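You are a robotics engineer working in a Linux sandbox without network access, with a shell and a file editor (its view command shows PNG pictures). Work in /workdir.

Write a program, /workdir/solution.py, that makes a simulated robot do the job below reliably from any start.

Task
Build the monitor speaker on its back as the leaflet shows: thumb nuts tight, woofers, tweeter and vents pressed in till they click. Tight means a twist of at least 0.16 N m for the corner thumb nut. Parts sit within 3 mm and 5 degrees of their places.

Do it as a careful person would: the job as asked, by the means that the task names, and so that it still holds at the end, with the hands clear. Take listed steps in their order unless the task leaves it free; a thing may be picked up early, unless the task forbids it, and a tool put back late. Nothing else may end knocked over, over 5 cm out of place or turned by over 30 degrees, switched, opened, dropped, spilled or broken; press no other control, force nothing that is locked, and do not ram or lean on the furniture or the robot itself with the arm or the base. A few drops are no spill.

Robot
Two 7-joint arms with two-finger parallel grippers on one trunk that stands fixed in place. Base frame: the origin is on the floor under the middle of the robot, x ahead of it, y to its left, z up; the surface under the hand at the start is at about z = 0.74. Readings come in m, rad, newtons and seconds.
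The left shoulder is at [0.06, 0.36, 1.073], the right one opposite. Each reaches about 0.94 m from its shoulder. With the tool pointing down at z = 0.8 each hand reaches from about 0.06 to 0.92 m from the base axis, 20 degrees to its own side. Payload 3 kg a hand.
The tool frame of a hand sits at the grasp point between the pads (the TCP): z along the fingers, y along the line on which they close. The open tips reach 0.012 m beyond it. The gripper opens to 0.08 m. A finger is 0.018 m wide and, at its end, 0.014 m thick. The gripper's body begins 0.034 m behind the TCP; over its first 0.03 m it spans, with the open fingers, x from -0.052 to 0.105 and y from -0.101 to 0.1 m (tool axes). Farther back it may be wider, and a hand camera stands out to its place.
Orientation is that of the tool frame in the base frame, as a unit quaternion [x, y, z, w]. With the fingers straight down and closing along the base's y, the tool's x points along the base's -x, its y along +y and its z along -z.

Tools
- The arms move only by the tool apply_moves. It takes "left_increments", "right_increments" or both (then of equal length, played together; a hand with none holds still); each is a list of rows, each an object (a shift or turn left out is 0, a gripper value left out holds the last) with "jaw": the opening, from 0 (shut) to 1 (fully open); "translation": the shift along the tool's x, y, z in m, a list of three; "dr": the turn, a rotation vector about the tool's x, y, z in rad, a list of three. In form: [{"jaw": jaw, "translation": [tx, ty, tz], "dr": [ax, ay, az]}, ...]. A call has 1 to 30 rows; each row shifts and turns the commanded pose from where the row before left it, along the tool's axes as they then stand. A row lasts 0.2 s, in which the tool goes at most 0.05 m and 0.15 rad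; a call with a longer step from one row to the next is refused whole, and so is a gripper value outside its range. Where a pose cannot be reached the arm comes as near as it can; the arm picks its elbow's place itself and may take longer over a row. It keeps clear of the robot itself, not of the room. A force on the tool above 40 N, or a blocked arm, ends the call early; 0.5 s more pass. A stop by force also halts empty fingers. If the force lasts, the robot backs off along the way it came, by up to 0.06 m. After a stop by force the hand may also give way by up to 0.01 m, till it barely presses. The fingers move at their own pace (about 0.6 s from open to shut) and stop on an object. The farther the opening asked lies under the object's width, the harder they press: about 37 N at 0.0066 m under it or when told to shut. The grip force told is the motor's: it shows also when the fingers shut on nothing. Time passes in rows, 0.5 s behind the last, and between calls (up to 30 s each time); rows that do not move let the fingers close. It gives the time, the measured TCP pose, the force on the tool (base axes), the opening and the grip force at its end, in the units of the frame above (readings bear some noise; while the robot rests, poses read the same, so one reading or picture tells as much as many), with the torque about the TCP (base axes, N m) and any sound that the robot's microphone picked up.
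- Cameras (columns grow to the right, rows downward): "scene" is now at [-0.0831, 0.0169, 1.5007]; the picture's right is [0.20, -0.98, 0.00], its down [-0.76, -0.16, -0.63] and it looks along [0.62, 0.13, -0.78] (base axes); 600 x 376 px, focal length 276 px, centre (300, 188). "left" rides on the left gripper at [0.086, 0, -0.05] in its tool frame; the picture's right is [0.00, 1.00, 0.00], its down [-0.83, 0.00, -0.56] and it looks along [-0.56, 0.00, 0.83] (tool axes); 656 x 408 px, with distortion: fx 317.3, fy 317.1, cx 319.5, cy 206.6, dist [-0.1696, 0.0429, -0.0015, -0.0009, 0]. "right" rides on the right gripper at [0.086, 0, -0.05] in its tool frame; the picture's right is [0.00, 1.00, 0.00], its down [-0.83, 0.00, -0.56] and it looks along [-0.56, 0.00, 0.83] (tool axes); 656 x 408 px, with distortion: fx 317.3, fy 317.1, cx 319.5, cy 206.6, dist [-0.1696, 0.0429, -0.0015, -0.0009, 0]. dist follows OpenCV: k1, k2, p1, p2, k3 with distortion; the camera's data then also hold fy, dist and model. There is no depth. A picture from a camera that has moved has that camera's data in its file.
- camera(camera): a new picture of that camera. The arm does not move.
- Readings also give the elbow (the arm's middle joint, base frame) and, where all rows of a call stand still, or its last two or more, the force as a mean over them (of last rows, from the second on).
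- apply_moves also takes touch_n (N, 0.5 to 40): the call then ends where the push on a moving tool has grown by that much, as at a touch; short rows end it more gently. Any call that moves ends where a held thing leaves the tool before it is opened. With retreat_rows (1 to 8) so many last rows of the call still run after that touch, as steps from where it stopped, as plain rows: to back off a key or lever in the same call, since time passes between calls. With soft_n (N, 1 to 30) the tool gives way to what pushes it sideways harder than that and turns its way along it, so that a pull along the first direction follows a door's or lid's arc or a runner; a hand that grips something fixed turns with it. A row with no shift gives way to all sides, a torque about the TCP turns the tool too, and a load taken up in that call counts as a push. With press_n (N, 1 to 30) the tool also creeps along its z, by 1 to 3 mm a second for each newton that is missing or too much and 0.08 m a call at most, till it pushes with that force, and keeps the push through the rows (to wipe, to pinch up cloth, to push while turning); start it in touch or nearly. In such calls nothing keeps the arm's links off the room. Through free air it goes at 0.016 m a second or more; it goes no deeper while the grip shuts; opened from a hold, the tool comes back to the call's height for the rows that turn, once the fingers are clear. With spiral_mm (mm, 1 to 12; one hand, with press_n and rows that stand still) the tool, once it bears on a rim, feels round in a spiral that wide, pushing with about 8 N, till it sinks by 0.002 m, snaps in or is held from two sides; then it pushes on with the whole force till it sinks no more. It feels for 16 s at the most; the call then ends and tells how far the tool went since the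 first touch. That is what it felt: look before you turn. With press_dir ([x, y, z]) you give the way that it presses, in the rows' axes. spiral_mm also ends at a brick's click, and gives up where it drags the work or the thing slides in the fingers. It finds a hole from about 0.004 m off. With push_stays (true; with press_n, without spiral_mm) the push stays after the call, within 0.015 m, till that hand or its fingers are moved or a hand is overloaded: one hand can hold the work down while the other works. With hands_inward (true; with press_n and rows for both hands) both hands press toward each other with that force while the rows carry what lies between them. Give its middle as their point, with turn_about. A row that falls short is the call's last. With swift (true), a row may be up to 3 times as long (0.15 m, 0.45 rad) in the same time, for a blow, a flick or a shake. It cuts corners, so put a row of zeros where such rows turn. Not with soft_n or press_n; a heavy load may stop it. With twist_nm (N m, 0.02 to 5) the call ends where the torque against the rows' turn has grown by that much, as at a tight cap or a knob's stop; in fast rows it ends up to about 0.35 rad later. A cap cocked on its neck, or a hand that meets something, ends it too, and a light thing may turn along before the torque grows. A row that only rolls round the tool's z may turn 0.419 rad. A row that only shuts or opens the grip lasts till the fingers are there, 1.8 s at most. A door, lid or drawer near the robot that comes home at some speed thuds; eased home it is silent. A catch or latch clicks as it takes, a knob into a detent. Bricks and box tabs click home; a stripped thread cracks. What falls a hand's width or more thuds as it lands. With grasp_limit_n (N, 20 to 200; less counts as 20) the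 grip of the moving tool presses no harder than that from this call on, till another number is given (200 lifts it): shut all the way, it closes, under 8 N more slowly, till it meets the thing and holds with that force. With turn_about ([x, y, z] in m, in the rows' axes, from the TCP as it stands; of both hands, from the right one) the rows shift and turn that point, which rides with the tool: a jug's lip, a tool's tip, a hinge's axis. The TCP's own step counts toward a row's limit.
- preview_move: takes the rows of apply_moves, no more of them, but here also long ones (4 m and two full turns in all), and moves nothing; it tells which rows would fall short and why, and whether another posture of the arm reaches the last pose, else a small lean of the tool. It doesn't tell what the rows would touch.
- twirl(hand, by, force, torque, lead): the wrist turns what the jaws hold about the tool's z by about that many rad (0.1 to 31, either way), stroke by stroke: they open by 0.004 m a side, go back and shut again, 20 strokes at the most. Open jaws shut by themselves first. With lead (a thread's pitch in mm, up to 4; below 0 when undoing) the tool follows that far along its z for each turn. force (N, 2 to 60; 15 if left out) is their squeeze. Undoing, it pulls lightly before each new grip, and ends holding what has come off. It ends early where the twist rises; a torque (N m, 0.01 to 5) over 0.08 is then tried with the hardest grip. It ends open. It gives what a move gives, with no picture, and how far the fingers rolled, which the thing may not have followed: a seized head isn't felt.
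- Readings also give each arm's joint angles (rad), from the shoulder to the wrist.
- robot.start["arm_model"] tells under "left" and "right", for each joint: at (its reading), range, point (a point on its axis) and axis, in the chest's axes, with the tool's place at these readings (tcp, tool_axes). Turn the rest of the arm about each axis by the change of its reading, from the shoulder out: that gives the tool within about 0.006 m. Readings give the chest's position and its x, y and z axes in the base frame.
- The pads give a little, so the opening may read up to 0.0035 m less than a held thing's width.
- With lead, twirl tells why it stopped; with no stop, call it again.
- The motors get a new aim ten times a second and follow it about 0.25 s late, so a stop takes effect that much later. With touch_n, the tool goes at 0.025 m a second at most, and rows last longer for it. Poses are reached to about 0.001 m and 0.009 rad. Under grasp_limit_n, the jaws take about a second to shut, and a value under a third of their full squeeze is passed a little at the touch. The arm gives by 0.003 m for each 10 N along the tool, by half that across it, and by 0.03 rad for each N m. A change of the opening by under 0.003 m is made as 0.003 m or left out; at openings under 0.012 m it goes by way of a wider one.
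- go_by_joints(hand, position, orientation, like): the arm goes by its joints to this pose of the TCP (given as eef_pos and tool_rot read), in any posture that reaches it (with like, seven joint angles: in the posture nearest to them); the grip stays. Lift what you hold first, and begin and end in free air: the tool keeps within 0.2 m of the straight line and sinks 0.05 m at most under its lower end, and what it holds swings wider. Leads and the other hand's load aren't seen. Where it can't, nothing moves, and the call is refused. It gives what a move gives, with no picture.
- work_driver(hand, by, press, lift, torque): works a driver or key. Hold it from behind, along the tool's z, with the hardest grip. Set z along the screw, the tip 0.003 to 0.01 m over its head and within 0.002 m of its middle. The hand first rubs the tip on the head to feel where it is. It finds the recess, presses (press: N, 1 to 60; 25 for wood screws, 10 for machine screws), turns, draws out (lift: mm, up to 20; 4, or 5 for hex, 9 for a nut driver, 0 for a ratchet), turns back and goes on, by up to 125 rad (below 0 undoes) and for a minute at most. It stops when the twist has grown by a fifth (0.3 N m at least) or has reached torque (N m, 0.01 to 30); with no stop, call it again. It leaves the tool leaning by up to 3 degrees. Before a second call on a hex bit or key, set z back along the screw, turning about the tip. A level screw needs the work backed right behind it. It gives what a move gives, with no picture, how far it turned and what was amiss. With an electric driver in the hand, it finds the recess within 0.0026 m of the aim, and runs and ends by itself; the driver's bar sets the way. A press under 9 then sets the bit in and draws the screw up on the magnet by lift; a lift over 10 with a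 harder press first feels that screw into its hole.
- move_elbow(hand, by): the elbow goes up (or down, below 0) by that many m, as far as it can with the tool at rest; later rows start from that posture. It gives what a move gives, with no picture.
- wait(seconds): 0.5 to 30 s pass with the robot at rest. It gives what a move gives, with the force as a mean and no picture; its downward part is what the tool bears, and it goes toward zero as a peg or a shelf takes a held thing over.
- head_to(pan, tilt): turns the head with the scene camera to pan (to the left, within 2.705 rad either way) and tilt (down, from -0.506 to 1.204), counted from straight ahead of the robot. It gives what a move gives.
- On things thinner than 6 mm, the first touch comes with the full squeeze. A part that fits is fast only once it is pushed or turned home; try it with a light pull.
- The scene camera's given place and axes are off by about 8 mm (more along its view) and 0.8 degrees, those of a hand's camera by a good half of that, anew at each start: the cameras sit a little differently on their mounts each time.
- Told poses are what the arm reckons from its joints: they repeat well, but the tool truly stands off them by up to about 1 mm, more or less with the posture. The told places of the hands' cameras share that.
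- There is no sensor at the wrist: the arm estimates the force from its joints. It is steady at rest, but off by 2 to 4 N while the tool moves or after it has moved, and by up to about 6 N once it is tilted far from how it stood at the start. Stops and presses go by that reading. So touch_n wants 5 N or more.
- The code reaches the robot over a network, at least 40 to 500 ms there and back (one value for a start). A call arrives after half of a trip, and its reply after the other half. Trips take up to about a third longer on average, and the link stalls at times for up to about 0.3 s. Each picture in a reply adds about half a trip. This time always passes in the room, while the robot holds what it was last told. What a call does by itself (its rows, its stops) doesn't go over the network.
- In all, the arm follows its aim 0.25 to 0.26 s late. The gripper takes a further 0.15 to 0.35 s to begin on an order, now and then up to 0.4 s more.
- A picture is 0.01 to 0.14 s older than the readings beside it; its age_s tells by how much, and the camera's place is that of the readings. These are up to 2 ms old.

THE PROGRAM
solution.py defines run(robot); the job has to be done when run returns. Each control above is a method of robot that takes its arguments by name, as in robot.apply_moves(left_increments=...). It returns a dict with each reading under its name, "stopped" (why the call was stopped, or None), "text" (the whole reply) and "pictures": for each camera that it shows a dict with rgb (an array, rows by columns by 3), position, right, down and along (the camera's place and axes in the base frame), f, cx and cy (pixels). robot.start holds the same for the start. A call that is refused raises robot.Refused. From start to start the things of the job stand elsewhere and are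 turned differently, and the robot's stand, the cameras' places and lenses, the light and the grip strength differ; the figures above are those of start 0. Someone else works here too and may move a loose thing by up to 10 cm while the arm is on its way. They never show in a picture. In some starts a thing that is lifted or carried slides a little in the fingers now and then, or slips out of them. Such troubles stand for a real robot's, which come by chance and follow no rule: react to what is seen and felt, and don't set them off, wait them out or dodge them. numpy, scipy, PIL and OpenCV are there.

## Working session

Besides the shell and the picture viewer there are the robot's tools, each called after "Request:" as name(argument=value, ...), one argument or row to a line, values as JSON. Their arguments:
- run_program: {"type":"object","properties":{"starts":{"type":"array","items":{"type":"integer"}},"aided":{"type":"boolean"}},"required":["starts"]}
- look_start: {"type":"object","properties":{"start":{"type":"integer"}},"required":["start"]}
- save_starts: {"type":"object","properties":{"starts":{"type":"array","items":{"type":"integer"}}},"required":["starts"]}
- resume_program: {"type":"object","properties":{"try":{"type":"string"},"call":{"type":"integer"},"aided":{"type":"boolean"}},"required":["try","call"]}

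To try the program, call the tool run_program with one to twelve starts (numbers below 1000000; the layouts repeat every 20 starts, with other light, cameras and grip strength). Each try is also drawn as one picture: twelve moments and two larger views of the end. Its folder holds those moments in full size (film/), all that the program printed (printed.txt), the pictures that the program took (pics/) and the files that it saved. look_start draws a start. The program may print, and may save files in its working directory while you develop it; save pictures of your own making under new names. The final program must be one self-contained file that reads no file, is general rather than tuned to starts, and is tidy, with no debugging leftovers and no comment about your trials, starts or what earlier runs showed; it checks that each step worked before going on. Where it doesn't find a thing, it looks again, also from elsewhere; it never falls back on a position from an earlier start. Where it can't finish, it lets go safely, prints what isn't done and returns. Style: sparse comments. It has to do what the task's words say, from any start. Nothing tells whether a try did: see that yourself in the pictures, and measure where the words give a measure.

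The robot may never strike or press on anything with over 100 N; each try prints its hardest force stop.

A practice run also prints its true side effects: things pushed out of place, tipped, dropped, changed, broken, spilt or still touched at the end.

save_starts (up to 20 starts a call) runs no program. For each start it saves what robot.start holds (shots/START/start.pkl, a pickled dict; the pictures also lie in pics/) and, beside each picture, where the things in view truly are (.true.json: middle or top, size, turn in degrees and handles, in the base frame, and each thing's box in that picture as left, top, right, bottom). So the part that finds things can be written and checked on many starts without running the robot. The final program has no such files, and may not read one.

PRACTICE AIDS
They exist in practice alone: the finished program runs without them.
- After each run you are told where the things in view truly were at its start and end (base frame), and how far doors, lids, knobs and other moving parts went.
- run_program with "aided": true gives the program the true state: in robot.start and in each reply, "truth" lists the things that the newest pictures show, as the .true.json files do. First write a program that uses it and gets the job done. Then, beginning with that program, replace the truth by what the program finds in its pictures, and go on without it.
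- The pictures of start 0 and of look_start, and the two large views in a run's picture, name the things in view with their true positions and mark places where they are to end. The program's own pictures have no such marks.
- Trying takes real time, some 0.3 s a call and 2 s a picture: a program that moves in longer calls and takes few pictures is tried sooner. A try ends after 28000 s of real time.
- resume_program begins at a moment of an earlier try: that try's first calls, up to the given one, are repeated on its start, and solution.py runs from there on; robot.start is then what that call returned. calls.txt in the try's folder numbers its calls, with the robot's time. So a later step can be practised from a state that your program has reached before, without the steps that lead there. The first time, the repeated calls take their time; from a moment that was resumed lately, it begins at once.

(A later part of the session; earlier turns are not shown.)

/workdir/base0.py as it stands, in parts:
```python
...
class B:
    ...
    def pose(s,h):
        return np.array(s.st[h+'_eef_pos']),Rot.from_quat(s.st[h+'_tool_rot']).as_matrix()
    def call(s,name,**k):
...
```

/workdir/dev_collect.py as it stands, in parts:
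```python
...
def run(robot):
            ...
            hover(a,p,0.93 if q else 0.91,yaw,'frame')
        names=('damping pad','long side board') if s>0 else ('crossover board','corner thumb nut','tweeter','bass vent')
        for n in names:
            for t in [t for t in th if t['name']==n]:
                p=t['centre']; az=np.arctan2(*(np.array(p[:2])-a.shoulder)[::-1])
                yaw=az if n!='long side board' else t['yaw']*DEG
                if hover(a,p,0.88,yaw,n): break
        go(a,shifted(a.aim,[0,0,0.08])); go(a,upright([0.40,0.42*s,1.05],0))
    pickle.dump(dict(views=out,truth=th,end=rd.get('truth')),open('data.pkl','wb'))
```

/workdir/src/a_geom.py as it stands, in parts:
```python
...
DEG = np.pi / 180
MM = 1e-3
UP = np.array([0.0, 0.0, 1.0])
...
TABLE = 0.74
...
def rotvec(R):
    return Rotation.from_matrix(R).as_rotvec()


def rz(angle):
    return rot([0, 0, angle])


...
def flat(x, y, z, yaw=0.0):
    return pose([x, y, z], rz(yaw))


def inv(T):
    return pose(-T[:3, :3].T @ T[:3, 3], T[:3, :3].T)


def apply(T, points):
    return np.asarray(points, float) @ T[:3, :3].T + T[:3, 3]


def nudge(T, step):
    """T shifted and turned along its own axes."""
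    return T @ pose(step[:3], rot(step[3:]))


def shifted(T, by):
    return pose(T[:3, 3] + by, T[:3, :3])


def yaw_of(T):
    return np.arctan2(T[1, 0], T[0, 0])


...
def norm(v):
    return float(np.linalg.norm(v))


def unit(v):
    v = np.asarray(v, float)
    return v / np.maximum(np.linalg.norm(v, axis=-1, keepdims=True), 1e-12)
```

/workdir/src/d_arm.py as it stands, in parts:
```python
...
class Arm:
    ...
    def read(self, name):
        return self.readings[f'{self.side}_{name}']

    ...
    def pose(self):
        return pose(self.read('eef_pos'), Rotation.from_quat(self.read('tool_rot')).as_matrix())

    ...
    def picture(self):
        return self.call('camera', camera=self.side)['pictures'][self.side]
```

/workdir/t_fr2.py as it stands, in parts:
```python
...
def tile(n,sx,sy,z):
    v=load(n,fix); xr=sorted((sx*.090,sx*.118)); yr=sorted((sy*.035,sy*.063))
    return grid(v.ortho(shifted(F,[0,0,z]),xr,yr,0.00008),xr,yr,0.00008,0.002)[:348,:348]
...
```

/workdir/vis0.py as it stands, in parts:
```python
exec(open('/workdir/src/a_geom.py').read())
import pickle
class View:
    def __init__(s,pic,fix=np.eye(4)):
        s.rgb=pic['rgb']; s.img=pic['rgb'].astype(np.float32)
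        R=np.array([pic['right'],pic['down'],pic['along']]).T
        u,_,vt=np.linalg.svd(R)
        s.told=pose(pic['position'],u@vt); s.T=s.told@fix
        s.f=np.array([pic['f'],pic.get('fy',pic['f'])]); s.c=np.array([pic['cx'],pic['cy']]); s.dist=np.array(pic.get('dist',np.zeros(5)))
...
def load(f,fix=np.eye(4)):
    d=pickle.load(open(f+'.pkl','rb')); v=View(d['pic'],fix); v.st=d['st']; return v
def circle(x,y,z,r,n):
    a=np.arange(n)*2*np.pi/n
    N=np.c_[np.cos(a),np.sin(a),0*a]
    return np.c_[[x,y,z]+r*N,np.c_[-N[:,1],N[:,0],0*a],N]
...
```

Request:
run_program(
  starts=[24,25,28,29,30,33,34,36,39],
  aided=true,
)

```text
start 24: the program ran to its end; ended at 87 s after 71 calls; force stops 0; side effects: none; picture: runs/007_start24/film.png
truly, at the start (base frame, m): speaker frame middle [0.628, 0.034, 0.792], turned 173.0 degrees; crossover board middle [0.444, -0.211, 0.75], turned -2.0 degrees; damping pad middle [0.698, 0.254, 0.755], turned -166.0 degrees; damping pad middle [0.386, 0.202, 0.755], turned -65.0 degrees; long side board middle [0.565, 0.3, 0.783], turned -94.0 degrees; long side board middle [0.61, 0.297, 0.783], turned -94.0 degrees; short side board middle [0.523, 0.36, 0.783], turned -94.0 degrees; short side board middle [0.516, 0.245, 0.783], turned -94.0 degrees; front baffle middle [0.393, 0.009, 0.758], turned -84.0 degrees; corner thumb nut middle [0.643, -0.368, 0.747], turned 44.0 degrees; corner thumb nut middle [0.732, -0.307, 0.747], turned -84.0 degrees; corner thumb nut middle [0.352, -0.346, 0.747], turned -133.0 degrees; corner thumb nut middle [0.432, -0.353, 0.747], turned 158.0 degrees; tweeter middle [0.369, -0.274, 0.752], turned -126.0 degrees; bass vent middle [0.327, -0.192, 0.751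], turned -156.0 degrees; bass vent middle [0.504, -0.089, 0.751], turned -58.0 degrees
truly, at the end (base frame, m): speaker frame middle [0.628, 0.034, 0.792], turned 173.0 degrees; crossover board middle [0.444, -0.211, 0.75], turned -2.0 degrees; damping pad middle [0.698, 0.254, 0.755], turned -166.0 degrees; damping pad middle [0.386, 0.202, 0.755], turned -65.0 degrees; long side board middle [0.565, 0.3, 0.783], turned -94.0 degrees; long side board middle [0.61, 0.297, 0.783], turned -94.0 degrees; short side board middle [0.523, 0.36, 0.783], turned -94.0 degrees; short side board middle [0.516, 0.245, 0.783], turned -94.0 degrees; front baffle middle [0.393, 0.009, 0.758], turned -84.0 degrees; corner thumb nut middle [0.643, -0.368, 0.747], turned 44.0 degrees; corner thumb nut middle [0.732, -0.307, 0.747], turned -84.0 degrees; corner thumb nut middle [0.352, -0.346, 0.747], turned -133.0 degrees; corner thumb nut middle [0.432, -0.353, 0.747], turned 158.0 degrees; tweeter middle [0.369, -0.274, 0.752], turned -126.0 degrees; bass vent middle [0.327, -0.192, 0.751], turned -156.0 degrees; bass vent middle [0.504, -0.089, 0.751], turned -58.0 degrees

start 25: the program ran to its end; ended at 75 s after 62 calls; force stops 0; side effects: none; picture: runs/007_start25/film.png
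truly, at the start (base frame, m): speaker frame middle [0.653, 0.181, 0.792], turned -87.0 degrees; crossover board middle [0.453, 0.001, 0.75], turned 23.0 degrees; damping pad middle [0.797, 0.341, 0.755], turned -120.0 degrees; damping pad middle [0.467, 0.389, 0.755], turned -38.0 degrees; long side board middle [0.653, 0.429, 0.783], turned -81.0 degrees; long side board middle [0.697, 0.437, 0.783], turned -81.0 degrees; short side board middle [0.599, 0.48, 0.783], turned -81.0 degrees; short side board middle [0.617, 0.365, 0.783], turned -81.0 degrees; front baffle middle [0.507, 0.18, 0.758], turned -90.0 degrees; corner thumb nut middle [0.567, 0.007, 0.747], turned 179.0 degrees; corner thumb nut middle [0.769, 0.021, 0.747], turned 67.0 degrees; corner thumb nut middle [0.746, -0.05, 0.747], turned 56.0 degrees; corner thumb nut middle [0.44, -0.111, 0.747], turned 21.0 degrees; tweeter middle [0.774, 0.221, 0.752], turned 33.0 degrees; bass vent middle [0.479, -0.193, 0.751], turned -84.0 degrees; bass vent middle [0.546, -0.106, 0.751], turned 116.0 degrees
truly, at the end (base frame, m): speaker frame middle [0.653, 0.181, 0.792], turned -87.0 degrees; crossover board middle [0.453, 0.001, 0.75], turned 23.0 degrees; damping pad middle [0.797, 0.341, 0.755], turned -120.0 degrees; damping pad middle [0.467, 0.389, 0.755], turned -38.0 degrees; long side board middle [0.653, 0.429, 0.783], turned -81.0 degrees; long side board middle [0.697, 0.437, 0.783], turned -81.0 degrees; short side board middle [0.599, 0.48, 0.783], turned -81.0 degrees; short side board middle [0.617, 0.365, 0.783], turned -81.0 degrees; front baffle middle [0.507, 0.18, 0.758], turned -90.0 degrees; corner thumb nut middle [0.567, 0.007, 0.747], turned 179.0 degrees; corner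 thumb nut middle [0.769, 0.021, 0.747], turned 67.0 degrees; corner thumb nut middle [0.746, -0.05, 0.747], turned 56.0 degrees; corner thumb nut middle [0.44, -0.111, 0.747], turned 21.0 degrees; tweeter middle [0.774, 0.221, 0.752], turned 33.0 degrees; bass vent middle [0.479, -0.193, 0.751], turned -84.0 degrees; bass vent middle [0.546, -0.106, 0.751], turned 116.0 degrees

start 28: the program ran to its end; ended at 86 s after 71 calls; force stops 0; side effects: none; picture: runs/007_start28/film.png
truly, at the start (base frame, m): speaker frame middle [0.563, 0.127, 0.792], turned -166.0 degrees; crossover board middle [0.524, -0.066, 0.75], turned -179.0 degrees; damping pad middle [0.359, 0.433, 0.755], turned 179.0 degrees; damping pad middle [0.378, 0.328, 0.755], turned 46.0 degrees; long side board middle [0.531, 0.339, 0.783], turned -88.0 degrees; long side board middle [0.576, 0.341, 0.783], turned -88.0 degrees; short side board middle [0.484, 0.395, 0.783], turned -88.0 degrees; short side board middle [0.489, 0.279, 0.783], turned -88.0 degrees; front baffle middle [0.359, 0.12, 0.758], turned -89.0 degrees; corner thumb nut middle [0.621, -0.162, 0.747], turned 175.0 degrees; corner thumb nut middle [0.366, -0.205, 0.747], turned 90.0 degrees; corner thumb nut middle [0.295, -0.239, 0.747], turned 127.0 degrees; corner thumb nut middle [0.455, -0.067, 0.747], turned -123.0 degrees; tweeter middle [0.567, -0.288, 0.752], turned 178.0 degrees; bass vent middle [0.546, -0.154, 0.751], turned -74.0 degrees; bass vent middle [0.473, -0.334, 0.751], turned 177.0 degrees
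truly, at the end (base frame, m): speaker frame middle [0.563, 0.127, 0.792], turned -166.0 degrees; crossover board middle [0.524, -0.066, 0.75], turned -179.0 degrees; damping pad middle [0.359, 0.433, 0.755], turned 179.0 degrees; damping pad middle [0.378, 0.328, 0.755], turned 46.0 degrees; long side board middle [0.531, 0.339, 0.783], turned -88.0 degrees; long side board middle [0.576, 0.341, 0.783], turned -88.0 degrees; short side board middle [0.484, 0.395, 0.783], turned -88.0 degrees; short side board middle [0.489, 0.279, 0.783], turned -88.0 degrees; front baffle middle [0.359, 0.12, 0.758], turned -89.0 degrees; corner thumb nut middle [0.621, -0.162, 0.747], turned 175.0 degrees; corner thumb nut middle [0.366, -0.205, 0.747], turned 90.0 degrees; corner thumb nut middle [0.295, -0.239, 0.747], turned 127.0 degrees; corner thumb nut middle [0.455, -0.067, 0.747], turned -123.0 degrees; tweeter middle [0.567, -0.288, 0.752], turned 178.0 degrees; bass vent middle [0.546, -0.154, 0.751], turned -74.0 degrees; bass vent middle [0.473, -0.334, 0.751], turned 177.0 degrees

start 29: the program ran to its end; ended at 88 s after 71 calls; force stops 0; side effects: none; picture: runs/007_start29/film.png
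truly, at the start (base frame, m): speaker frame middle [0.612, 0.069, 0.792], turned -87.0 degrees; crossover board middle [0.654, -0.215, 0.75], turned 80.0 degrees; damping pad middle [0.547, 0.435, 0.755], turned -177.0 degrees; damping pad middle [0.499, 0.353, 0.755], turned 116.0 degrees; long side board middle [0.703, 0.321, 0.783], turned -105.0 degrees; long side board middle [0.746, 0.309, 0.783], turned -105.0 degrees; short side board middle [0.674, 0.388, 0.783], turned -105.0 degrees; short side board middle [0.645, 0.276, 0.783], turned -105.0 degrees; front baffle middle [0.442, 0.112, 0.758], turned -96.0 degrees; corner thumb nut middle [0.458, -0.141, 0.747], turned -96.0 degrees; corner thumb nut middle [0.731, -0.323, 0.747], turned 116.0 degrees; corner thumb nut middle [0.375, -0.119, 0.747], turned 51.0 degrees; corner thumb nut middle [0.671, -0.091, 0.747], turned 127.0 degrees; tweeter middle [0.736, -0.089, 0.752], turned -37.0 degrees; bass vent middle [0.399, -0.192, 0.751], turned 3.0 degrees; bass vent middle [0.657, -0.318, 0.751], turned -140.0 degrees
truly, at the end (base frame, m): speaker frame middle [0.612, 0.069, 0.792], turned -87.0 degrees; crossover board middle [0.654, -0.215, 0.75], turned 80.0 degrees; damping pad middle [0.547, 0.435, 0.755], turned -177.0 degrees; damping pad middle [0.499, 0.353, 0.755], turned 116.0 degrees; long side board middle [0.703, 0.321, 0.783], turned -105.0 degrees; long side board middle [0.746, 0.309, 0.783], turned -105.0 degrees; short side board middle [0.674, 0.388, 0.783], turned -105.0 degrees; short side board middle [0.645, 0.276, 0.783], turned -105.0 degrees; front baffle middle [0.442, 0.112, 0.758], turned -96.0 degrees; corner thumb nut middle [0.458, -0.141, 0.747], turned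 -96.0 degrees; corner thumb nut middle [0.731, -0.323, 0.747], turned 116.0 degrees; corner thumb nut middle [0.375, -0.119, 0.747], turned 51.0 degrees; corner thumb nut middle [0.671, -0.091, 0.747], turned 127.0 degrees; tweeter middle [0.736, -0.089, 0.752], turned -37.0 degrees; bass vent middle [0.399, -0.192, 0.751], turned 3.0 degrees; bass vent middle [0.657, -0.318, 0.751], turned -140.0 degrees

start 30: the program ran to its end; ended at 104 s after 66 calls; force stops 0; side effects: none; picture: runs/007_start30/film.png
truly, at the start (base frame, m): speaker frame middle [0.624, 0.191, 0.792], turned -153.0 degrees; crossover board middle [0.417, -0.09, 0.75], turned 86.0 degrees; damping pad middle [0.424, 0.488, 0.755], turned 56.0 degrees; damping pad middle [0.368, 0.372, 0.755], turned -149.0 degrees; long side board middle [0.615, 0.435, 0.783], turned -79.0 degrees; long side board middle [0.659, 0.444, 0.783], turned -79.0 degrees; short side board middle [0.559, 0.483, 0.783], turned -79.0 degrees; short side board middle [0.582, 0.369, 0.783], turned -79.0 degrees; front baffle middle [0.411, 0.178, 0.758], turned -86.0 degrees; corner thumb nut middle [0.624, -0.218, 0.747], turned -47.0 degrees; corner thumb nut middle [0.333, -0.051, 0.747], turned 164.0 degrees; corner thumb nut middle [0.484, -0.235, 0.747], turned -89.0 degrees; corner thumb nut middle [0.389, -0.255, 0.747], turned 134.0 degrees; tweeter middle [0.364, 0.011, 0.752], turned -70.0 degrees; bass vent middle [0.602, -0.002, 0.751], turned -97.0 degrees; bass vent middle [0.375, -0.173, 0.751], turned 6.0 degrees
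truly, at the end (base frame, m): speaker frame middle [0.624, 0.191, 0.792], turned -153.0 degrees; crossover board middle [0.417, -0.09, 0.75], turned 86.0 degrees; damping pad middle [0.424, 0.488, 0.755], turned 56.0 degrees; damping pad middle [0.368, 0.372, 0.755], turned -149.0 degrees; long side board middle [0.615, 0.435, 0.783], turned -79.0 degrees; long side board middle [0.659, 0.444, 0.783], turned -79.0 degrees; short side board middle [0.559, 0.483, 0.783], turned -79.0 degrees; short side board middle [0.582, 0.369, 0.783], turned -79.0 degrees; front baffle middle [0.411, 0.178, 0.758], turned -86.0 degrees; corner thumb nut middle [0.624, -0.218, 0.747], turned -47.0 degrees; corner thumb nut middle [0.333, -0.051, 0.747], turned 164.0 degrees; corner thumb nut middle [0.484, -0.235, 0.747], turned -89.0 degrees; corner thumb nut middle [0.389, -0.255, 0.747], turned 134.0 degrees; tweeter middle [0.364, 0.011, 0.752], turned -70.0 degrees; bass vent middle [0.602, -0.002, 0.751], turned -97.0 degrees; bass vent middle [0.375, -0.173, 0.751], turned 6.0 degrees

start 33: the program ran to its end; ended at 94 s after 71 calls; force stops 0; side effects: none; picture: runs/007_start33/film.png
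truly, at the start (base frame, m): speaker frame middle [0.573, 0.096, 0.792], turned -89.0 degrees; crossover board middle [0.384, -0.067, 0.75], turned 144.0 degrees; damping pad middle [0.417, 0.363, 0.755], turned -66.0 degrees; damping pad middle [0.689, 0.251, 0.755], turned 17.0 degrees; long side board middle [0.566, 0.34, 0.783], turned -87.0 degrees; long side board middle [0.611, 0.343, 0.783], turned -87.0 degrees; short side board middle [0.518, 0.396, 0.783], turned -87.0 degrees; short side board middle [0.524, 0.28, 0.783], turned -87.0 degrees; front baffle middle [0.383, 0.12, 0.758], turned -95.0 degrees; corner thumb nut middle [0.435, -0.212, 0.747], turned -128.0 degrees; corner thumb nut middle [0.566, -0.051, 0.747], turned -159.0 degrees; corner thumb nut middle [0.365, -0.18, 0.747], turned 109.0 degrees; corner thumb nut middle [0.7, -0.21, 0.747], turned -155.0 degrees; tweeter middle [0.614, -0.136, 0.752], turned -35.0 degrees; bass vent middle [0.681, 0.052, 0.751], turned 136.0 degrees; bass vent middle [0.349, -0.289, 0.751], turned 66.0 degrees
truly, at the end (base frame, m): speaker frame middle [0.573, 0.096, 0.792], turned -89.0 degrees; crossover board middle [0.384, -0.067, 0.75], turned 144.0 degrees; damping pad middle [0.417, 0.363, 0.755], turned -66.0 degrees; damping pad middle [0.689, 0.251, 0.755], turned 17.0 degrees; long side board middle [0.566, 0.34, 0.783], turned -87.0 degrees; long side board middle [0.611, 0.343, 0.783], turned -87.0 degrees; short side board middle [0.518, 0.396, 0.783], turned -87.0 degrees; short side board middle [0.524, 0.28, 0.783], turned -87.0 degrees; front baffle middle [0.383, 0.12, 0.758], turned -95.0 degrees; corner thumb nut middle [0.435, -0.212, 0.747], turned -128.0 degrees; corner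 thumb nut middle [0.566, -0.051, 0.747], turned -159.0 degrees; corner thumb nut middle [0.365, -0.18, 0.747], turned 109.0 degrees; corner thumb nut middle [0.7, -0.21, 0.747], turned -155.0 degrees; tweeter middle [0.614, -0.136, 0.752], turned -35.0 degrees; bass vent middle [0.681, 0.052, 0.751], turned 136.0 degrees; bass vent middle [0.349, -0.289, 0.751], turned 66.0 degrees

start 34: the program ran to its end; ended at 90 s after 71 calls; force stops 0; side effects: none; picture: runs/007_start34/film.png
truly, at the start (base frame, m): speaker frame middle [0.573, 0.149, 0.792], turned -16.0 degrees; crossover board middle [0.415, -0.309, 0.75], turned 174.0 degrees; damping pad middle [0.39, 0.472, 0.755], turned 65.0 degrees; damping pad middle [0.439, 0.36, 0.755], turned -90.0 degrees; long side board middle [0.575, 0.363, 0.783], turned -94.0 degrees; long side board middle [0.62, 0.36, 0.783], turned -94.0 degrees; short side board middle [0.534, 0.424, 0.783], turned -94.0 degrees; short side board middle [0.526, 0.308, 0.783], turned -94.0 degrees; front baffle middle [0.357, 0.13, 0.758], turned -90.0 degrees; corner thumb nut middle [0.449, 0.007, 0.747], turned 31.0 degrees; corner thumb nut middle [0.37, -0.021, 0.747], turned -63.0 degrees; corner thumb nut middle [0.477, -0.067, 0.747], turned -48.0 degrees; corner thumb nut middle [0.547, -0.138, 0.747], turned -174.0 degrees; tweeter middle [0.656, -0.102, 0.752], turned 35.0 degrees; bass vent middle [0.302, -0.115, 0.751], turned -117.0 degrees; bass vent middle [0.371, -0.119, 0.751], turned -175.0 degrees
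truly, at the end (base frame, m): speaker frame middle [0.573, 0.149, 0.792], turned -16.0 degrees; crossover board middle [0.415, -0.309, 0.75], turned 174.0 degrees; damping pad middle [0.39, 0.472, 0.755], turned 65.0 degrees; damping pad middle [0.439, 0.36, 0.755], turned -90.0 degrees; long side board middle [0.575, 0.363, 0.783], turned -94.0 degrees; long side board middle [0.62, 0.36, 0.783], turned -94.0 degrees; short side board middle [0.534, 0.424, 0.783], turned -94.0 degrees; short side board middle [0.526, 0.308, 0.783], turned -94.0 degrees; front baffle middle [0.357, 0.13, 0.758], turned -90.0 degrees; corner thumb nut middle [0.449, 0.007, 0.747], turned 31.0 degrees; corner thumb nut middle [0.37, -0.021, 0.747], turned -63.0 degrees; corner thumb nut middle [0.477, -0.067, 0.747], turned -48.0 degrees; corner thumb nut middle [0.547, -0.138, 0.747], turned -174.0 degrees; tweeter middle [0.656, -0.102, 0.752], turned 35.0 degrees; bass vent middle [0.302, -0.115, 0.751], turned -117.0 degrees; bass vent middle [0.371, -0.119, 0.751], turned -175.0 degrees

start 36: the program ran to its end; ended at 92 s after 71 calls; force stops 0; side effects: none; picture: runs/007_start36/film.png
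truly, at the start (base frame, m): speaker frame middle [0.56, -0.026, 0.792], turned -162.0 degrees; crossover board middle [0.459, -0.438, 0.75], turned -178.0 degrees; damping pad middle [0.348, 0.223, 0.755], turned -128.0 degrees; damping pad middle [0.666, 0.187, 0.755], turned 44.0 degrees; long side board middle [0.518, 0.254, 0.783], turned -86.0 degrees; long side board middle [0.563, 0.257, 0.783], turned -86.0 degrees; short side board middle [0.469, 0.309, 0.783], turned -86.0 degrees; short side board middle [0.478, 0.193, 0.783], turned -86.0 degrees; front baffle middle [0.337, -0.044, 0.758], turned -86.0 degrees; corner thumb nut middle [0.476, -0.168, 0.747], turned -66.0 degrees; corner thumb nut middle [0.319, -0.316, 0.747], turned -98.0 degrees; corner thumb nut middle [0.397, -0.282, 0.747], turned -64.0 degrees; corner thumb nut middle [0.468, -0.222, 0.747], turned 130.0 degrees; tweeter middle [0.35, -0.226, 0.752], turned 164.0 degrees; bass vent middle [0.564, -0.375, 0.751], turned -51.0 degrees; bass vent middle [0.534, -0.26, 0.751], turned -99.0 degrees
truly, at the end (base frame, m): speaker frame middle [0.56, -0.026, 0.792], turned -162.0 degrees; crossover board middle [0.459, -0.438, 0.75], turned -178.0 degrees; damping pad middle [0.348, 0.223, 0.755], turned -128.0 degrees; damping pad middle [0.666, 0.187, 0.755], turned 44.0 degrees; long side board middle [0.518, 0.254, 0.783], turned -86.0 degrees; long side board middle [0.563, 0.257, 0.783], turned -86.0 degrees; short side board middle [0.469, 0.309, 0.783], turned -86.0 degrees; short side board middle [0.478, 0.193, 0.783], turned -86.0 degrees; front baffle middle [0.337, -0.044, 0.758], turned -86.0 degrees; corner thumb nut middle [0.476, -0.168, 0.747], turned -66.0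 degrees; corner thumb nut middle [0.319, -0.316, 0.747], turned -98.0 degrees; corner thumb nut middle [0.397, -0.282, 0.747], turned -64.0 degrees; corner thumb nut middle [0.468, -0.222, 0.747], turned 130.0 degrees; tweeter middle [0.35, -0.226, 0.752], turned 164.0 degrees; bass vent middle [0.564, -0.375, 0.751], turned -51.0 degrees; bass vent middle [0.534, -0.26, 0.751], turned -99.0 degrees

start 39: the program ran to its end; ended at 87 s after 67 calls; force stops 0; side effects: none; picture: runs/007_start39/film.png
truly, at the start (base frame, m): speaker frame middle [0.608, 0.117, 0.792], turned -88.0 degrees; crossover board middle [0.745, 0.089, 0.75], turned 44.0 degrees; damping pad middle [0.484, 0.369, 0.755], turned 30.0 degrees; damping pad middle [0.391, 0.346, 0.755], turned 64.0 degrees; long side board middle [0.721, 0.403, 0.783], turned -93.0 degrees; long side board middle [0.766, 0.4, 0.783], turned -93.0 degrees; short side board middle [0.679, 0.463, 0.783], turned -93.0 degrees; short side board middle [0.673, 0.347, 0.783], turned -93.0 degrees; front baffle middle [0.445, 0.143, 0.758], turned -88.0 degrees; corner thumb nut middle [0.717, -0.174, 0.747], turned -1.0 degrees; corner thumb nut middle [0.638, -0.147, 0.747], turned -34.0 degrees; corner thumb nut middle [0.557, -0.062, 0.747], turned 20.0 degrees; corner thumb nut middle [0.492, -0.181, 0.747], turned -21.0 degrees; tweeter middle [0.69, -0.044, 0.752], turned 3.0 degrees; bass vent middle [0.484, -0.296, 0.751], turned -48.0 degrees; bass vent middle [0.75, -0.049, 0.751], turned -30.0 degrees
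truly, at the end (base frame, m): speaker frame middle [0.608, 0.117, 0.792], turned -88.0 degrees; crossover board middle [0.745, 0.089, 0.75], turned 44.0 degrees; damping pad middle [0.484, 0.369, 0.755], turned 30.0 degrees; damping pad middle [0.391, 0.346, 0.755], turned 64.0 degrees; long side board middle [0.721, 0.403, 0.783], turned -93.0 degrees; long side board middle [0.766, 0.4, 0.783], turned -93.0 degrees; short side board middle [0.679, 0.463, 0.783], turned -93.0 degrees; short side board middle [0.673, 0.347, 0.783], turned -93.0 degrees; front baffle middle [0.445, 0.143, 0.758], turned -88.0 degrees; corner thumb nut middle [0.717, -0.174, 0.747], turned -1.0 degrees; corner thumb nut middle [0.638, -0.147, 0.747], turned -34.0 degrees; corner thumb nut middle [0.557, -0.062, 0.747], turned 20.0 degrees; corner thumb nut middle [0.492, -0.181, 0.747], turned -21.0 degrees; tweeter middle [0.69, -0.044, 0.752], turned 3.0 degrees; bass vent middle [0.484, -0.296, 0.751], turned -48.0 degrees; bass vent middle [0.75, -0.049, 0.751], turned -30.0 degrees
```

```bash
cd /workdir; cat runs/007_*/printed.txt | cut -c1-200
```

```text
(no output)
```

```bash
cd /workdir; cat > src/b_vision.py <<'E'


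class Solid:
    """A box, or a cylinder along its z, for sight lines and clearances."""

    def __init__(self, T, half, round=False):
        self.T, self.half, self.round = T, np.asarray(half, float), round

    def moved(self, T):
        return Solid(T @ self.T, self.half, self.round)

    def distance(self, points):
        q = np.abs(apply(inv(self.T), points))
        if self.round:
            q = np.stack([np.hypot(q[..., 0], q[..., 1]), q[..., 2]], -1) - self.half[1:]
        else:
            q = q - self.half
        return np.linalg.norm(np.maximum(q, 0), axis=-1) + np.minimum(q.max(-1), 0)

    def hides(self, points, eye, margin):
        back = inv(self.T)
        p = apply(back, points)
        d = apply(back, eye) - p
        d[np.abs(d) < 1e-9] = 1e-9
        half = self.half + margin
        a, b = (-half - p) / d, (half - p) / d
        enter, leave = np.minimum(a, b), np.maximum(a, b)
        if self.round:
            dd, pd = (d[:, :2] ** 2).sum(1), (p[:, :2] * d[:, :2]).sum(1)
            root = np.sqrt(np.maximum(pd ** 2 - dd * ((p[:, :2] ** 2).sum(1) - half[0] ** 2), 0))
            enter[:, :2], leave[:, :2] = ((-pd - root) / dd)[:, None], ((-pd + root) / dd)[:, None]
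        return np.maximum(enter.max(1), 0) < np.minimum(leave.min(1), 1)

    def surface(self, spacing=0.006):
        axes = [np.linspace(-h, h, int(2 * h / spacing) + 2) for h in self.half]
        p = np.stack(np.meshgrid(*axes), -1).reshape(-1, 3)
        p = p[(np.abs(p) > self.half - 1e-9).any(1)]
        if self.round:
            p[:, :2] *= np.minimum(1, self.half[0] / (np.hypot(p[:, 0], p[:, 1]) + 1e-9))[:, None]
        return apply(self.T, p)


def box(x0, x1, y0, y1, z0, z1):
    """From millimetres, as are all the shapes below."""
    low, high = np.array([x0, y0, z0]) * MM, np.array([x1, y1, z1]) * MM
    return Solid(pose((low + high) / 2), np.abs(high - low) / 2)


def drum(radius, z0, z1, x=0, y=0):
    return Solid(pose(np.array([x, y, (z0 + z1) / 2]) * MM), np.array([radius, radius, (z1 - z0) / 2]) * MM, True)


def fingers(gap):
    g = gap / 2 / MM
    return [part for s in (-1, 1) for part in (
        box(-9, 9, s * g, s * (g + 14), -8, 12),
        box(-10, 10, s * (g + 7), s * (g + 19), -20, -8),
        box(-11, 11, s * (g + 7), s * (g + 27), -38, -20))]


HAND_BODY = [box(-21, 21, -101, 101, -50, -36), box(-29, 29, -102, 102, -105, -50),
             box(-52, -30, -21, 21, -90, -44), box(66, 105, -13, 13, -72, -34),
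             box(28, 70, -6, 6, -100, -60), drum(50, -270, -105)]


# ---------------------------------------------------------------- pictures

class View:
    """A picture with its camera's corrected pose and the solids that block its sight."""

    def __init__(self, picture, lens_fix=None, tool=None, gap=None, white=None):
        u, _, vt = np.linalg.svd(np.array([picture['right'], picture['down'], picture['along']]).T)
        self.told = pose(picture['position'], u @ vt)
        self.T = self.told if lens_fix is None else self.told @ lens_fix
        self.focal = np.array([picture['f'], picture.get('fy', picture['f'])])
        self.centre = np.array([picture['cx'], picture['cy']])
        self.dist = np.array(picture.get('dist', np.zeros(5)))
        self.rgb = picture['rgb'].astype(np.float32)
        self.size = np.array(self.rgb.shape[1::-1])
        self.tool = tool
        self.blockers = [] if tool is None else [s.moved(tool) for s in fingers(gap)]
        self.white = self.table_colour() if white is None else white
        self.maps = {}

    @property
    def eye(self):
        return self.T[:3, 3]

    @property
    def image(self):
        """Colours relative to the table's, which is 1, 1, 1."""
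        return self.rgb / self.white.astype(np.float32)

    def project(self, points, T=None):
        T = self.T if T is None else T
        q = (np.asarray(points, float) - T[:3, 3]) @ T[:3, :3]
        z = np.maximum(q[..., 2], 1e-3)
        x, y = q[..., 0] / z, q[..., 1] / z
        r2 = np.minimum(x * x + y * y, 4)
        k1, k2, p1, p2, k3 = self.dist
        g = 1 + r2 * (k1 + r2 * (k2 + r2 * k3))
        return self.centre + self.focal * np.stack([
            x * g + 2 * p1 * x * y + p2 * (r2 + 2 * x * x),
            y * g + p1 * (r2 + 2 * y * y) + 2 * p2 * x * y], -1)

    def inside(self, uv, border=3):
        return ((uv >= border) & (uv <= self.size - 1 - border)).all(-1)

    def sees(self, points, solids=()):
        seen = self.inside(self.project(points))
        for solid in [*self.blockers, *solids]:
            seen[seen] = ~solid.hides(points[seen], self.eye, 1.5 * MM)
        return seen

    def table_colour(self):
        x, y = np.meshgrid(np.arange(0.36, 0.72, 0.01), np.arange(-0.42, 0.42, 0.01))
        points = np.c_[x.ravel(), y.ravel(), np.full(x.size, TABLE)]
        points = points[self.sees(points)]
        colours = sample(self.rgb, self.project(points)[:, None])[:, 0] if len(points) > 50 \
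            else self.rgb[::8, ::8].reshape(-1, 3)
        white = np.median(colours, 0)
        for width in (0.3, 0.2, 0.15, 0.15):
            d = np.log((colours + 1) / (white + 1))
            weight = np.exp(-(d.mean(1) / width) ** 2 - (np.ptp(d, axis=1) / (width / 2)) ** 2) + 1e-9
            white = weight @ colours / weight.sum()
        return np.maximum(white, 5)


def sample(image, uv, how=cv2.INTER_LINEAR):
    uv = np.asarray(uv, np.float32)
    grid = uv.reshape(-1, uv.shape[-2], 2)
    parts = [cv2.remap(image, g[..., 0], g[..., 1], how, borderMode=cv2.BORDER_REPLICATE)
             for g in np.split(grid, range(30000, len(grid), 30000))]
    return np.concatenate(parts).reshape(uv.shape[:-1] + image.shape[2:])


# An edge is a row of point, tangent, outward direction and the change of colour outward.
DARK = np.ones(3) / 3
LIGHT = -DARK
ANY = np.zeros(3)


def edge_rows(points, tangents, outward, colour):
    columns = np.broadcast_arrays(np.asarray(points) * MM, tangents, outward, colour)
    return np.hstack(columns).astype(float)


def ring(radius, z, colour, x=0, y=0, n=32):
    a = (np.arange(n) + 0.5) * 2 * np.pi / n
    out = np.c_[np.cos(a), np.sin(a), 0 * a]
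    return edge_rows([x, y, z] + radius * out, np.cross(UP, out), out, colour)


def segment(a, b, outward, colour, spacing=4):
    a, b = np.array(a, float), np.array(b, float)
    n = max(2, int(norm(b - a) / spacing))
    t = (np.arange(n)[:, None] + 1) / (n + 1)
    return edge_rows(a + t * (b - a), unit(b - a), unit(outward), colour)


def drum_edges(solid, eye, colour, crease=None, n=32):
    """The outline of a cylinder seen from the eye, and its near rim if crease is given."""
    centre, (radius, _, half) = solid.T[:3, 3] / MM, solid.half / MM
    e = eye / MM - centre
    rows = []
    for s in (-1, 1):
        rim = ring(radius, centre[2] + s * half, colour, *centre[:2], n=n)
        wall_seen, face_seen = rim[:, 6:8] @ e[:2] > radius, s * e[2] > half
        if crease is not None and face_seen:
            rows.append(np.c_[rim[wall_seen, :9], np.tile(crease, (wall_seen.sum(), 1))])
        rim[:, 8] = 0 if face_seen else s
        rim[:, 6:8] *= face_seen
        rows.append(rim[wall_seen != face_seen])
        if norm(e[:2]) > 1.5 * radius:
            a = np.arctan2(e[1], e[0]) + s * np.arccos(radius / norm(e[:2]))
            out = np.array([np.cos(a), np.sin(a), 0])
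            foot = centre + radius * out
            rows.append(segment(foot - half * UP, foot + half * UP, out, colour, 6 * radius / n))
    return np.vstack(rows)


def box_edges(solid, eye, colour, crease=None, spacing=4, foot=True):
    """The outline of a box seen from the eye, and its inner edges if crease is given."""
    centre, half = solid.T[:3, 3] / MM, solid.half / MM
    e, axes = eye / MM - centre, np.eye(3)
    rows = [np.zeros((0, 12))]
    for i, j, k in ((0, 1, 2), (1, 2, 0), (2, 0, 1)):
        for a in (-1, 1):
            for b in (-1, 1):
                first, second = a * e[j] > half[j], b * e[k] > half[k]
                kind = colour if first != second else crease if first else None
                middle = a * half[j] * axes[j] + b * half[k] * axes[k]
                if kind is not None and (foot or middle[2] >= 0):
                    along = half[i] * axes[i]
                    out = b * axes[k] if first else a * axes[j]
                    rows.append(segment(centre + middle - along, centre + middle + along, out, kind, spacing))
    return np.vstack(rows)


def placed_edges(view, part, T, solids):
    """The part's edges that the view can see, with their places and outward normals in it."""
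    eye = apply(inv(T), view.eye)
    edges = part.edges(eye)
    for solid in part.solids:
        edges = edges[~solid.hides(edges[:, :3], eye, -0.6 * MM)]
    edges = edges[view.sees(apply(T, edges[:, :3]), solids)]
    uv, along, out = (view.project(apply(T, edges[:, :3] + 1e-4 * d))
                      for d in (0, edges[:, 3:6], edges[:, 6:9]))
    normal = unit(along - uv)[:, ::-1] * [1, -1]
    normal *= np.sign(((out - uv) * normal).sum(1))[:, None]
    return edges, uv, normal


def contrast(change, colour):
    either = np.sqrt((change ** 2).mean(-1))
    return np.where(colour.any(-1), (change * colour).sum(-1), either)


def find_edges(view, edges, uv, normal, reach):
    """Offsets along the normals to the nearest strong edges, and which of them are clear."""
    s = np.arange(-reach - 1.5, reach + 1.51, 0.5)
    line = uv[:, None] + s[:, None] * normal[:, None]
    along = normal[:, None, ::-1] * [1, -1]
    image = view.image
    profile = sum(sample(image, line + k * along, cv2.INTER_CUBIC) for k in (-1.2, 0, 1.2)) / 3
    slope = contrast(profile[:, 2:] - profile[:, :-2], edges[:, None, 9:])
    a, b, c, s = slope[:, :-2], slope[:, 1:-1], slope[:, 2:], s[2:-2]
    merit = np.where((b >= a) & (b >= c), np.sqrt(np.maximum(b, 0)) * np.exp(-0.5 * (s / reach) ** 2), 0)
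    pick = np.arange(len(uv)), merit.argmax(1)
    a, b, c = a[pick], b[pick], c[pick]
    offset = s[pick[1]] + 0.25 * (a - c) / np.minimum(a - 2 * b + c, -1e-6)
    return offset, (merit[pick] > 0) & (b > 0.025)


def solve(residuals, x, scale, prior, rounds=4):
    """Robust least squares, with the given spread about zero for each unknown."""
    for _ in range(rounds):
        r = residuals(x)
        J = np.array([residuals(x + 1e-6 * e) - r for e in np.eye(len(x))]).T / 1e-6
        w = 1 / (scale ** 2 + r ** 2)
        information = J.T @ (J * w[:, None]) + np.diag(prior ** -2.0)
        x = x - np.linalg.solve(information, J.T @ (w * r) + x / prior ** 2)
    return x, np.sqrt(np.diag(np.linalg.inv(information)))


class Fit:
    def __init__(self, T, share=0.0, count=0, spread=None, marks=()):
        self.T, self.share, self.count, self.spread, self.marks = T, share, count, spread, marks


ON_TABLE = (20, 20, 0, 0, 0, 20)
FREE = (20, 20, 20, 20, 20, 20)


def fit(views, part, T, freedom=ON_TABLE, solids=(), reaches=(4, 2.5, 1.5), about=None):
    """Settles the part's edges on those of the pictures.

    The freedom is in mm and degrees, along the axes of the pose named by about (the part's own)."""
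    about = T if about is None else about
    prior = np.array(freedom) * np.repeat([MM, DEG], 3)
    basis, prior = np.eye(6)[prior > 0], prior[prior > 0]
    local = inv(about) @ T
    x, spread = np.zeros(len(prior)), prior

    def at(x):
        return nudge(about, x @ basis) @ local

    def residuals(x):
        now = at(x)
        return np.concatenate([((v.project(apply(now, p)) - uv) * n).sum(1) for v, p, uv, n in marks])

    for reach in reaches:
        marks, total = [], 0
        for view in views:
            edges, uv, normal = placed_edges(view, part, at(x), solids)
            if len(edges):
                offset, ok = find_edges(view, edges, uv, normal, reach)
                marks.append((view, edges[ok, :3], (uv + offset[:, None] * normal)[ok], normal[ok]))
                total += len(edges)
        if sum(len(m[1]) for m in marks) < 8:
            return Fit(T)
        x, spread = solve(residuals, x, 0.25 * reach, prior)
    count = int((np.abs(residuals(x)) < 0.8).sum())
    return Fit(at(x), count / total, count, spread @ basis, marks)


def search(view, part, guesses, shifts, solids=()):
    """The best match of the part's edges among the guessed poses, each tried at all the shifts."""
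    best, image = (-1.0, guesses[0]), view.image
    for T in guesses:
        edges, uv, normal = placed_edges(view, part, T, solids)
        if len(edges) < 8:
            continue
        keep = np.linspace(0, len(edges) - 1, min(len(edges), 160)).astype(int)
        edges, normal = edges[keep], normal[keep]
        uv = view.project(apply(T, edges[:, :3]) + shifts[:, None])
        change = sample(image, uv + 1.3 * normal) - sample(image, uv - 1.3 * normal)
        score = (np.tanh(contrast(change, edges[:, 9:]) / 0.2) * view.inside(uv)).sum(1) / (len(edges) + 10)
        if score.max() > best[0]:
            best = score.max(), shifted(T, shifts[score.argmax()])
    return best[1]


def lattice(radius, step, first=(1, 0, 0), second=(0, 1, 0)):
    a, b = np.meshgrid(*[np.arange(-radius, radius + step / 2, step)] * 2)
    keep = np.hypot(a, b) <= radius * 1.05
    return np.outer(a[keep], first) + np.outer(b[keep], second)


def locate(view, part, T, radius=0.008, turn=0.0, freedom=ON_TABLE, solids=()):
    """Finds a part that stands within the radius and the turn of the pose T."""
    step = max(1.5 * norm(view.eye - T[:3, 3]) / view.focal[0], radius / 12)
    turns = np.linspace(-turn, turn, 2 * int(turn * part.radius / step / 1.3) + 1) if turn else [0]
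    guesses = [pose(T[:3, 3], rz(a) @ T[:3, :3]) for a in (turns if len(turns) > 1 else [0])]
    return fit([view], part, search(view, part, guesses, lattice(radius, step), solids), freedom, solids)


def calibrate(fits):
    """A hand camera's true place on its mount, from fits of one resting flat part."""
    start = fits[0].T
    start = flat(*start[:2, 3], BAFFLE_REST, yaw_of(start))

    def residuals(x):
        T = nudge(start, [*x[6:9], 0, 0, x[9]])
        return np.concatenate([((v.project(apply(T, p), nudge(v.told, x[:6])) - uv) * n).sum(1)
                               for f in fits for v, p, uv, n in f.marks])

    x = np.zeros(10)
    prior = np.array([6 * MM] * 3 + [0.6 * DEG] * 3 + [0.05, 0.05, 0.05 * MM, 0.2])
    for scale in (8, 2, 1):
        x, _ = solve(residuals, x, scale, prior, 5)
    errors = np.abs(residuals(x))
    ends = np.cumsum([len(f.marks[0][1]) for f in fits])[:-1]
    worst = max(np.median(e) for e in np.split(errors, ends))
    return nudge(np.eye(4), x[:6]), nudge(start, [*x[6:9], 0, 0, x[9]]), worst
E
cat > src/c_parts.py <<'E'


# ---------------------------------------------------------------- parts

CORNERS = [(a, b) for a in (-1, 1) for b in (-1, 1)]
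BAFFLE_REST = TABLE + 22.5 * MM


class Baffle:
    radius = 0.13
    solids = [box(-115, 115, -60, 60, -8, 0)]

    def edges(self, eye):
        rows = [ring(3.55, 0, DARK, 104 * a, 49 * b, 12) for a, b in CORNERS]
        rows.append(ring(17.05, 0, DARK))
        for s in (-1, 1):
            rows += [ring(27.05, 0, DARK, x=62 * s, n=48), ring(11.57, 0, DARK, y=36 * s, n=24),
                     segment([-112, 60 * s, 0], [112, 60 * s, 0], [0, s, 0], LIGHT, 8),
                     segment([115 * s, -57, 0], [115 * s, 57, 0], [s, 0, 0], LIGHT, 8)]
        return np.vstack(rows)
E
cat > lib.py <<'E'
import glob,pickle,os,sys
for f in sorted(glob.glob('/workdir/src/*.py')): exec(compile(open(f).read(),f,'exec'))
np.set_printoptions(precision=2,suppress=True,linewidth=170)
DATA=sorted(glob.glob('/workdir/runs/00[67]_*/data.pkl'))
def draw(view,items,crop=None,sc=3,gamma=0.7):
    """items: list of (part,T[,solids])"""
    im=(255*(view.rgb/255)**gamma).astype(np.uint8)
    U=[placed_edges(view,it[0],it[1],it[2] if len(it)>2 else ())[1] for it in items]
    allu=np.vstack(U) if U else np.zeros((0,2))
    if crop is None: x0,y0,x1,y1=0,0,*view.size
    elif np.isscalar(crop):
        c=((allu.min(0)+allu.max(0))/2).astype(int) if len(allu) else view.size//2
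        x0,y0=np.clip(c-crop//2,0,view.size-crop); x1,y1=x0+crop,y0+crop
    else: x0,y0,x1,y1=crop
    im=cv2.resize(im[y0:y1,x0:x1],None,fx=sc,fy=sc,interpolation=cv2.INTER_CUBIC)
    for k,u in enumerate(U):
        for p in u: cv2.circle(im,tuple(np.round(((p-[x0,y0]+.5)*sc-.5)*16).astype(int)),14,[(255,0,0),(0,255,0),(255,0,255),(0,255,255)][k%4],-1,cv2.LINE_AA,4)
    return im
def sheet(ims,cols,name='v/a.png'):
    H=max(i.shape[0] for i in ims);W=max(i.shape[1] for i in ims)
    ims=[cv2.copyMakeBorder(i,0,H-i.shape[0],0,W-i.shape[1],0) for i in ims]
    while len(ims)%cols: ims.append(0*ims[0])
    cv2.imwrite('/workdir/'+name,np.vstack([np.hstack(ims[i:i+cols]) for i in range(0,len(ims),cols)])[:,:,::-1])
def label(im,t):
    cv2.putText(im,t,(3,13),0,0.45,(255,255,0),1); return im
def truth(d,name): return [t for t in d['truth'] if t['name']==name]
def dataset(f):
    d=pickle.load(open(f,'rb')); fx=pickle.load(open(f.replace('data.pkl','fix.pkl'),'rb'))
    d['name']=f.split('/')[-2][9:]
    for v in d['views']: v['view']=View(v['pic'],fx[v['side']],v['tool'],v['gap'],fx.get(v['side']+'_white'))
    return d
def old(n,side):
    d=pickle.load(open('/workdir/runs/'+n+'.pkl','rb')); st=d['st']
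    tool=pose(st[side+'_eef_pos'],Rotation.from_quat(st[side+'_tool_rot']).as_matrix())
    return View(d['pic'],pickle.load(open('/workdir/fix0.pkl','rb'))[side],tool,st[side+'_finger_gap'])
E
cat > t_cal2.py <<'E'
from lib import *
for f in DATA:
    d=pickle.load(open(f,'rb')); b=truth(d,'front baffle')[0]; T0=flat(*b['centre'][:2],BAFFLE_REST,b['yaw']*DEG); out={}
    for side in('left','right'):
        V=[View(v['pic'],None,v['tool'],v['gap']) for v in d['views'] if v['side']==side and v['tag']=='calib']
        F=[locate(v,Baffle(),T0,0.016,2*DEG,FREE) for v in V]
        fx,T,w=calibrate(F); out[side]=fx
        S=[View(v['pic'],fx,v['tool'],v['gap']) for v in d['views'] if v['side']==side and v['tag']=='survey']
        out[side+'_white']=np.median([s.white for s in S],0)
        for v in V: v.T=v.told@fx
        P=np.array([fit([v],Baffle(),T,FREE).T[:3,3] for v in V])
        print(f[-16:-9],side[0],np.array([x.share for x in F]),fx[:3,3]*1e3,rotvec(fx[:3,:3])/DEG,'err',(T[:3,3]-T0[:3,3])*1e3,'worst %.2f'%w,'sd',P.std(0)*1e3,[int(s.white[1]) for s in S])
    pickle.dump(out,open(f.replace('data.pkl','fix.pkl'),'wb'))
E
time python3 t_cal2.py
```

```text
start22 l [1.   1.   1.   0.99] [ 3.15 -0.13 -6.58] [-0.1  -0.31 -0.29] err [ 0.4   0.19 -0.  ] worst 0.13 sd [0.03 0.11 0.08] [97, 96, 98, 96]
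start22 r [0.94 0.84 1.   1.  ] [-0.48  2.49  6.92] [0.15 0.21 0.25] err [-0.55  0.16 -0.  ] worst 0.22 sd [0.05 0.05 0.14] [99, 91, 96, 97]
start23 l [0.98 1.   0.99 1.  ] [5.79 0.1  6.65] [-0.27  0.02  0.27] err [0.53 0.02 0.  ] worst 0.23 sd [0.14 0.22 0.14] [82, 84, 79, 78]
start23 r [0.97 0.99 0.98 0.95] [-0.54 -0.82  1.75] [-0.39  0.2  -0.24] err [-0.49 -0.    0.  ] worst 0.21 sd [0.08 0.06 0.18] [104, 101, 99, 85]
start27 l [0.99 1.   1.   1.  ] [2.34 3.88 0.18] [0.07 0.47 0.11] err [-0.11 -0.49 -0.  ] worst 0.23 sd [0.13 0.21 0.15] [103, 100, 101, 100]
start27 r [1. 1. 1. 1.] [ 1.82 -1.69 -3.19] [-0.36  0.3   0.01] err [ 1.09 -0.43 -0.  ] worst 0.12 sd [0.06 0.06 0.1 ] [100, 104, 100, 99]
start24 l [1.   1.   0.99 1.  ] [ 1.82  1.64 -5.01] [ 0.48  0.07 -0.88] err [ 0.37  0.4  -0.  ] worst 0.13 sd [0.05 0.05 0.12] [106, 95, 111, 104]
start24 r [1.   1.   0.99 0.94] [0.41 2.09 1.78] [0.3  0.02 0.21] err [0.15 0.11 0.  ] worst 0.17 sd [0.09 0.04 0.15] [95, 99, 95, 87]
start25 l [1. 1. 1. 1.] [ 1.86 -4.24  2.  ] [ 0.18 -0.26  0.29] err [ 0.28 -0.08  0.  ] worst 0.17 sd [0.15 0.04 0.1 ] [106, 91, 110, 112]
start25 r [1.   1.   1.   0.98] [-1.46 -3.48 -6.16] [-0.17  0.68 -0.49] err [ 0.16 -0.65 -0.  ] worst 0.15 sd [0.08 0.08 0.2 ] [117, 118, 108, 100]
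start28 l [0.97 0.87 0.99 0.48] [-1.17 -1.83  6.42] [-0.13  0.13 -0.34] err [-0.09 -0.54  0.  ] worst 0.25 sd [0.26 0.05 0.25] [99, 83, 100, 120]
start28 r [0.96 1.   1.   1.  ] [1.92 0.18 1.07] [-0.44 -0.31  0.31] err [-0.24 -0.39  0.  ] worst 0.12 sd [0.07 0.03 0.16] [95, 102, 96, 92]
start29 l [0.93 1.   1.   0.98] [-1.33  3.26 -2.15] [-0.5  -0.23  0.38] err [-0.49  0.35  0.  ] worst 0.16 sd [0.03 0.07 0.1 ] [137, 127, 124, 148]
start29 r [0.93 0.99 0.97 1.  ] [4.37 2.1  5.71] [-0.42  0.42  0.18] err [ 0.25 -0.12  0.  ] worst 0.24 sd [0.12 0.17 0.13] [137, 127, 129, 132]
start30 l [0.94 1.   1.   0.99] [-1.92  4.23 -3.35] [-0.48  0.27 -0.52] err [ 0.19  0.17 -0.  ] worst 0.23 sd [0.04 0.03 0.29] [118, 119, 108, 120]
start30 r [1.   1.   0.99 1.  ] [ 5.28 -0.18  1.95] [-0.51  0.71  0.01] err [ 0.65 -0.87 -0.  ] worst 0.12 sd [0.07 0.06 0.12] [92, 95, 86, 89]
start33 l [1. 1. 1. 1.] [-0.75 -3.11  1.26] [ 0.37 -0.58  0.88] err [-0.19 -0.66  0.  ] worst 0.16 sd [0.11 0.15 0.23] [94, 84, 92, 112]
start33 r [0.95 0.42 0.99 0.97] [13.34  1.77 -6.61] [-0.14  0.27  0.22] err [ 0.5   0.11 -0.  ] worst 0.91 sd [0.09 0.29 0.03] [91, 93, 95, 90]
start34 l [1. 1. 1. 1.] [-4.7  -1.2   4.75] [-0.61  0.04 -0.23] err [-0.15 -0.71  0.  ] worst 0.18 sd [0.11 0.17 0.19] [133, 103, 130, 132]
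start34 r [0.99 0.36 0.97 0.33] [ 0.47 -1.41 11.01] [-0.4  -0.14 -0.56] err [0.26 0.26 0.  ] worst 0.65 sd [0.13 0.22 0.05] [128, 144, 141, 143]
start36 l [0.95 1.   0.97 1.  ] [-0.99  4.21  1.13] [-0.14  0.22  0.25] err [ 0.04  0.82 -0.  ] worst 0.17 sd [0.06 0.04 0.18] [93, 94, 103, 116]
start36 r [1.   1.   0.99 0.97] [-0.12 -3.92 -5.53] [0.2  0.01 0.11] err [ 1.25 -0.22  0.  ] worst 0.21 sd [0.08 0.16 0.2 ] [91, 92, 97, 87]
start39 l [1.   1.   1.   0.98] [-2.1   1.05  1.52] [ 0.12 -0.27  0.3 ] err [0.46 0.85 0.  ] worst 0.16 sd [0.04 0.04 0.16] [138, 141, 155, 137]
start39 r [1.   0.35 0.96 0.43] [ 5.1   0.32 10.57] [-0.31  0.39 -0.43] err [ 0.54 -0.13  0.  ] worst 0.42 sd [0.1  0.12 0.29] [150, 150, 145, 137]
real	0m14.192s
user	0m13.774s
sys	0m0.558s
```

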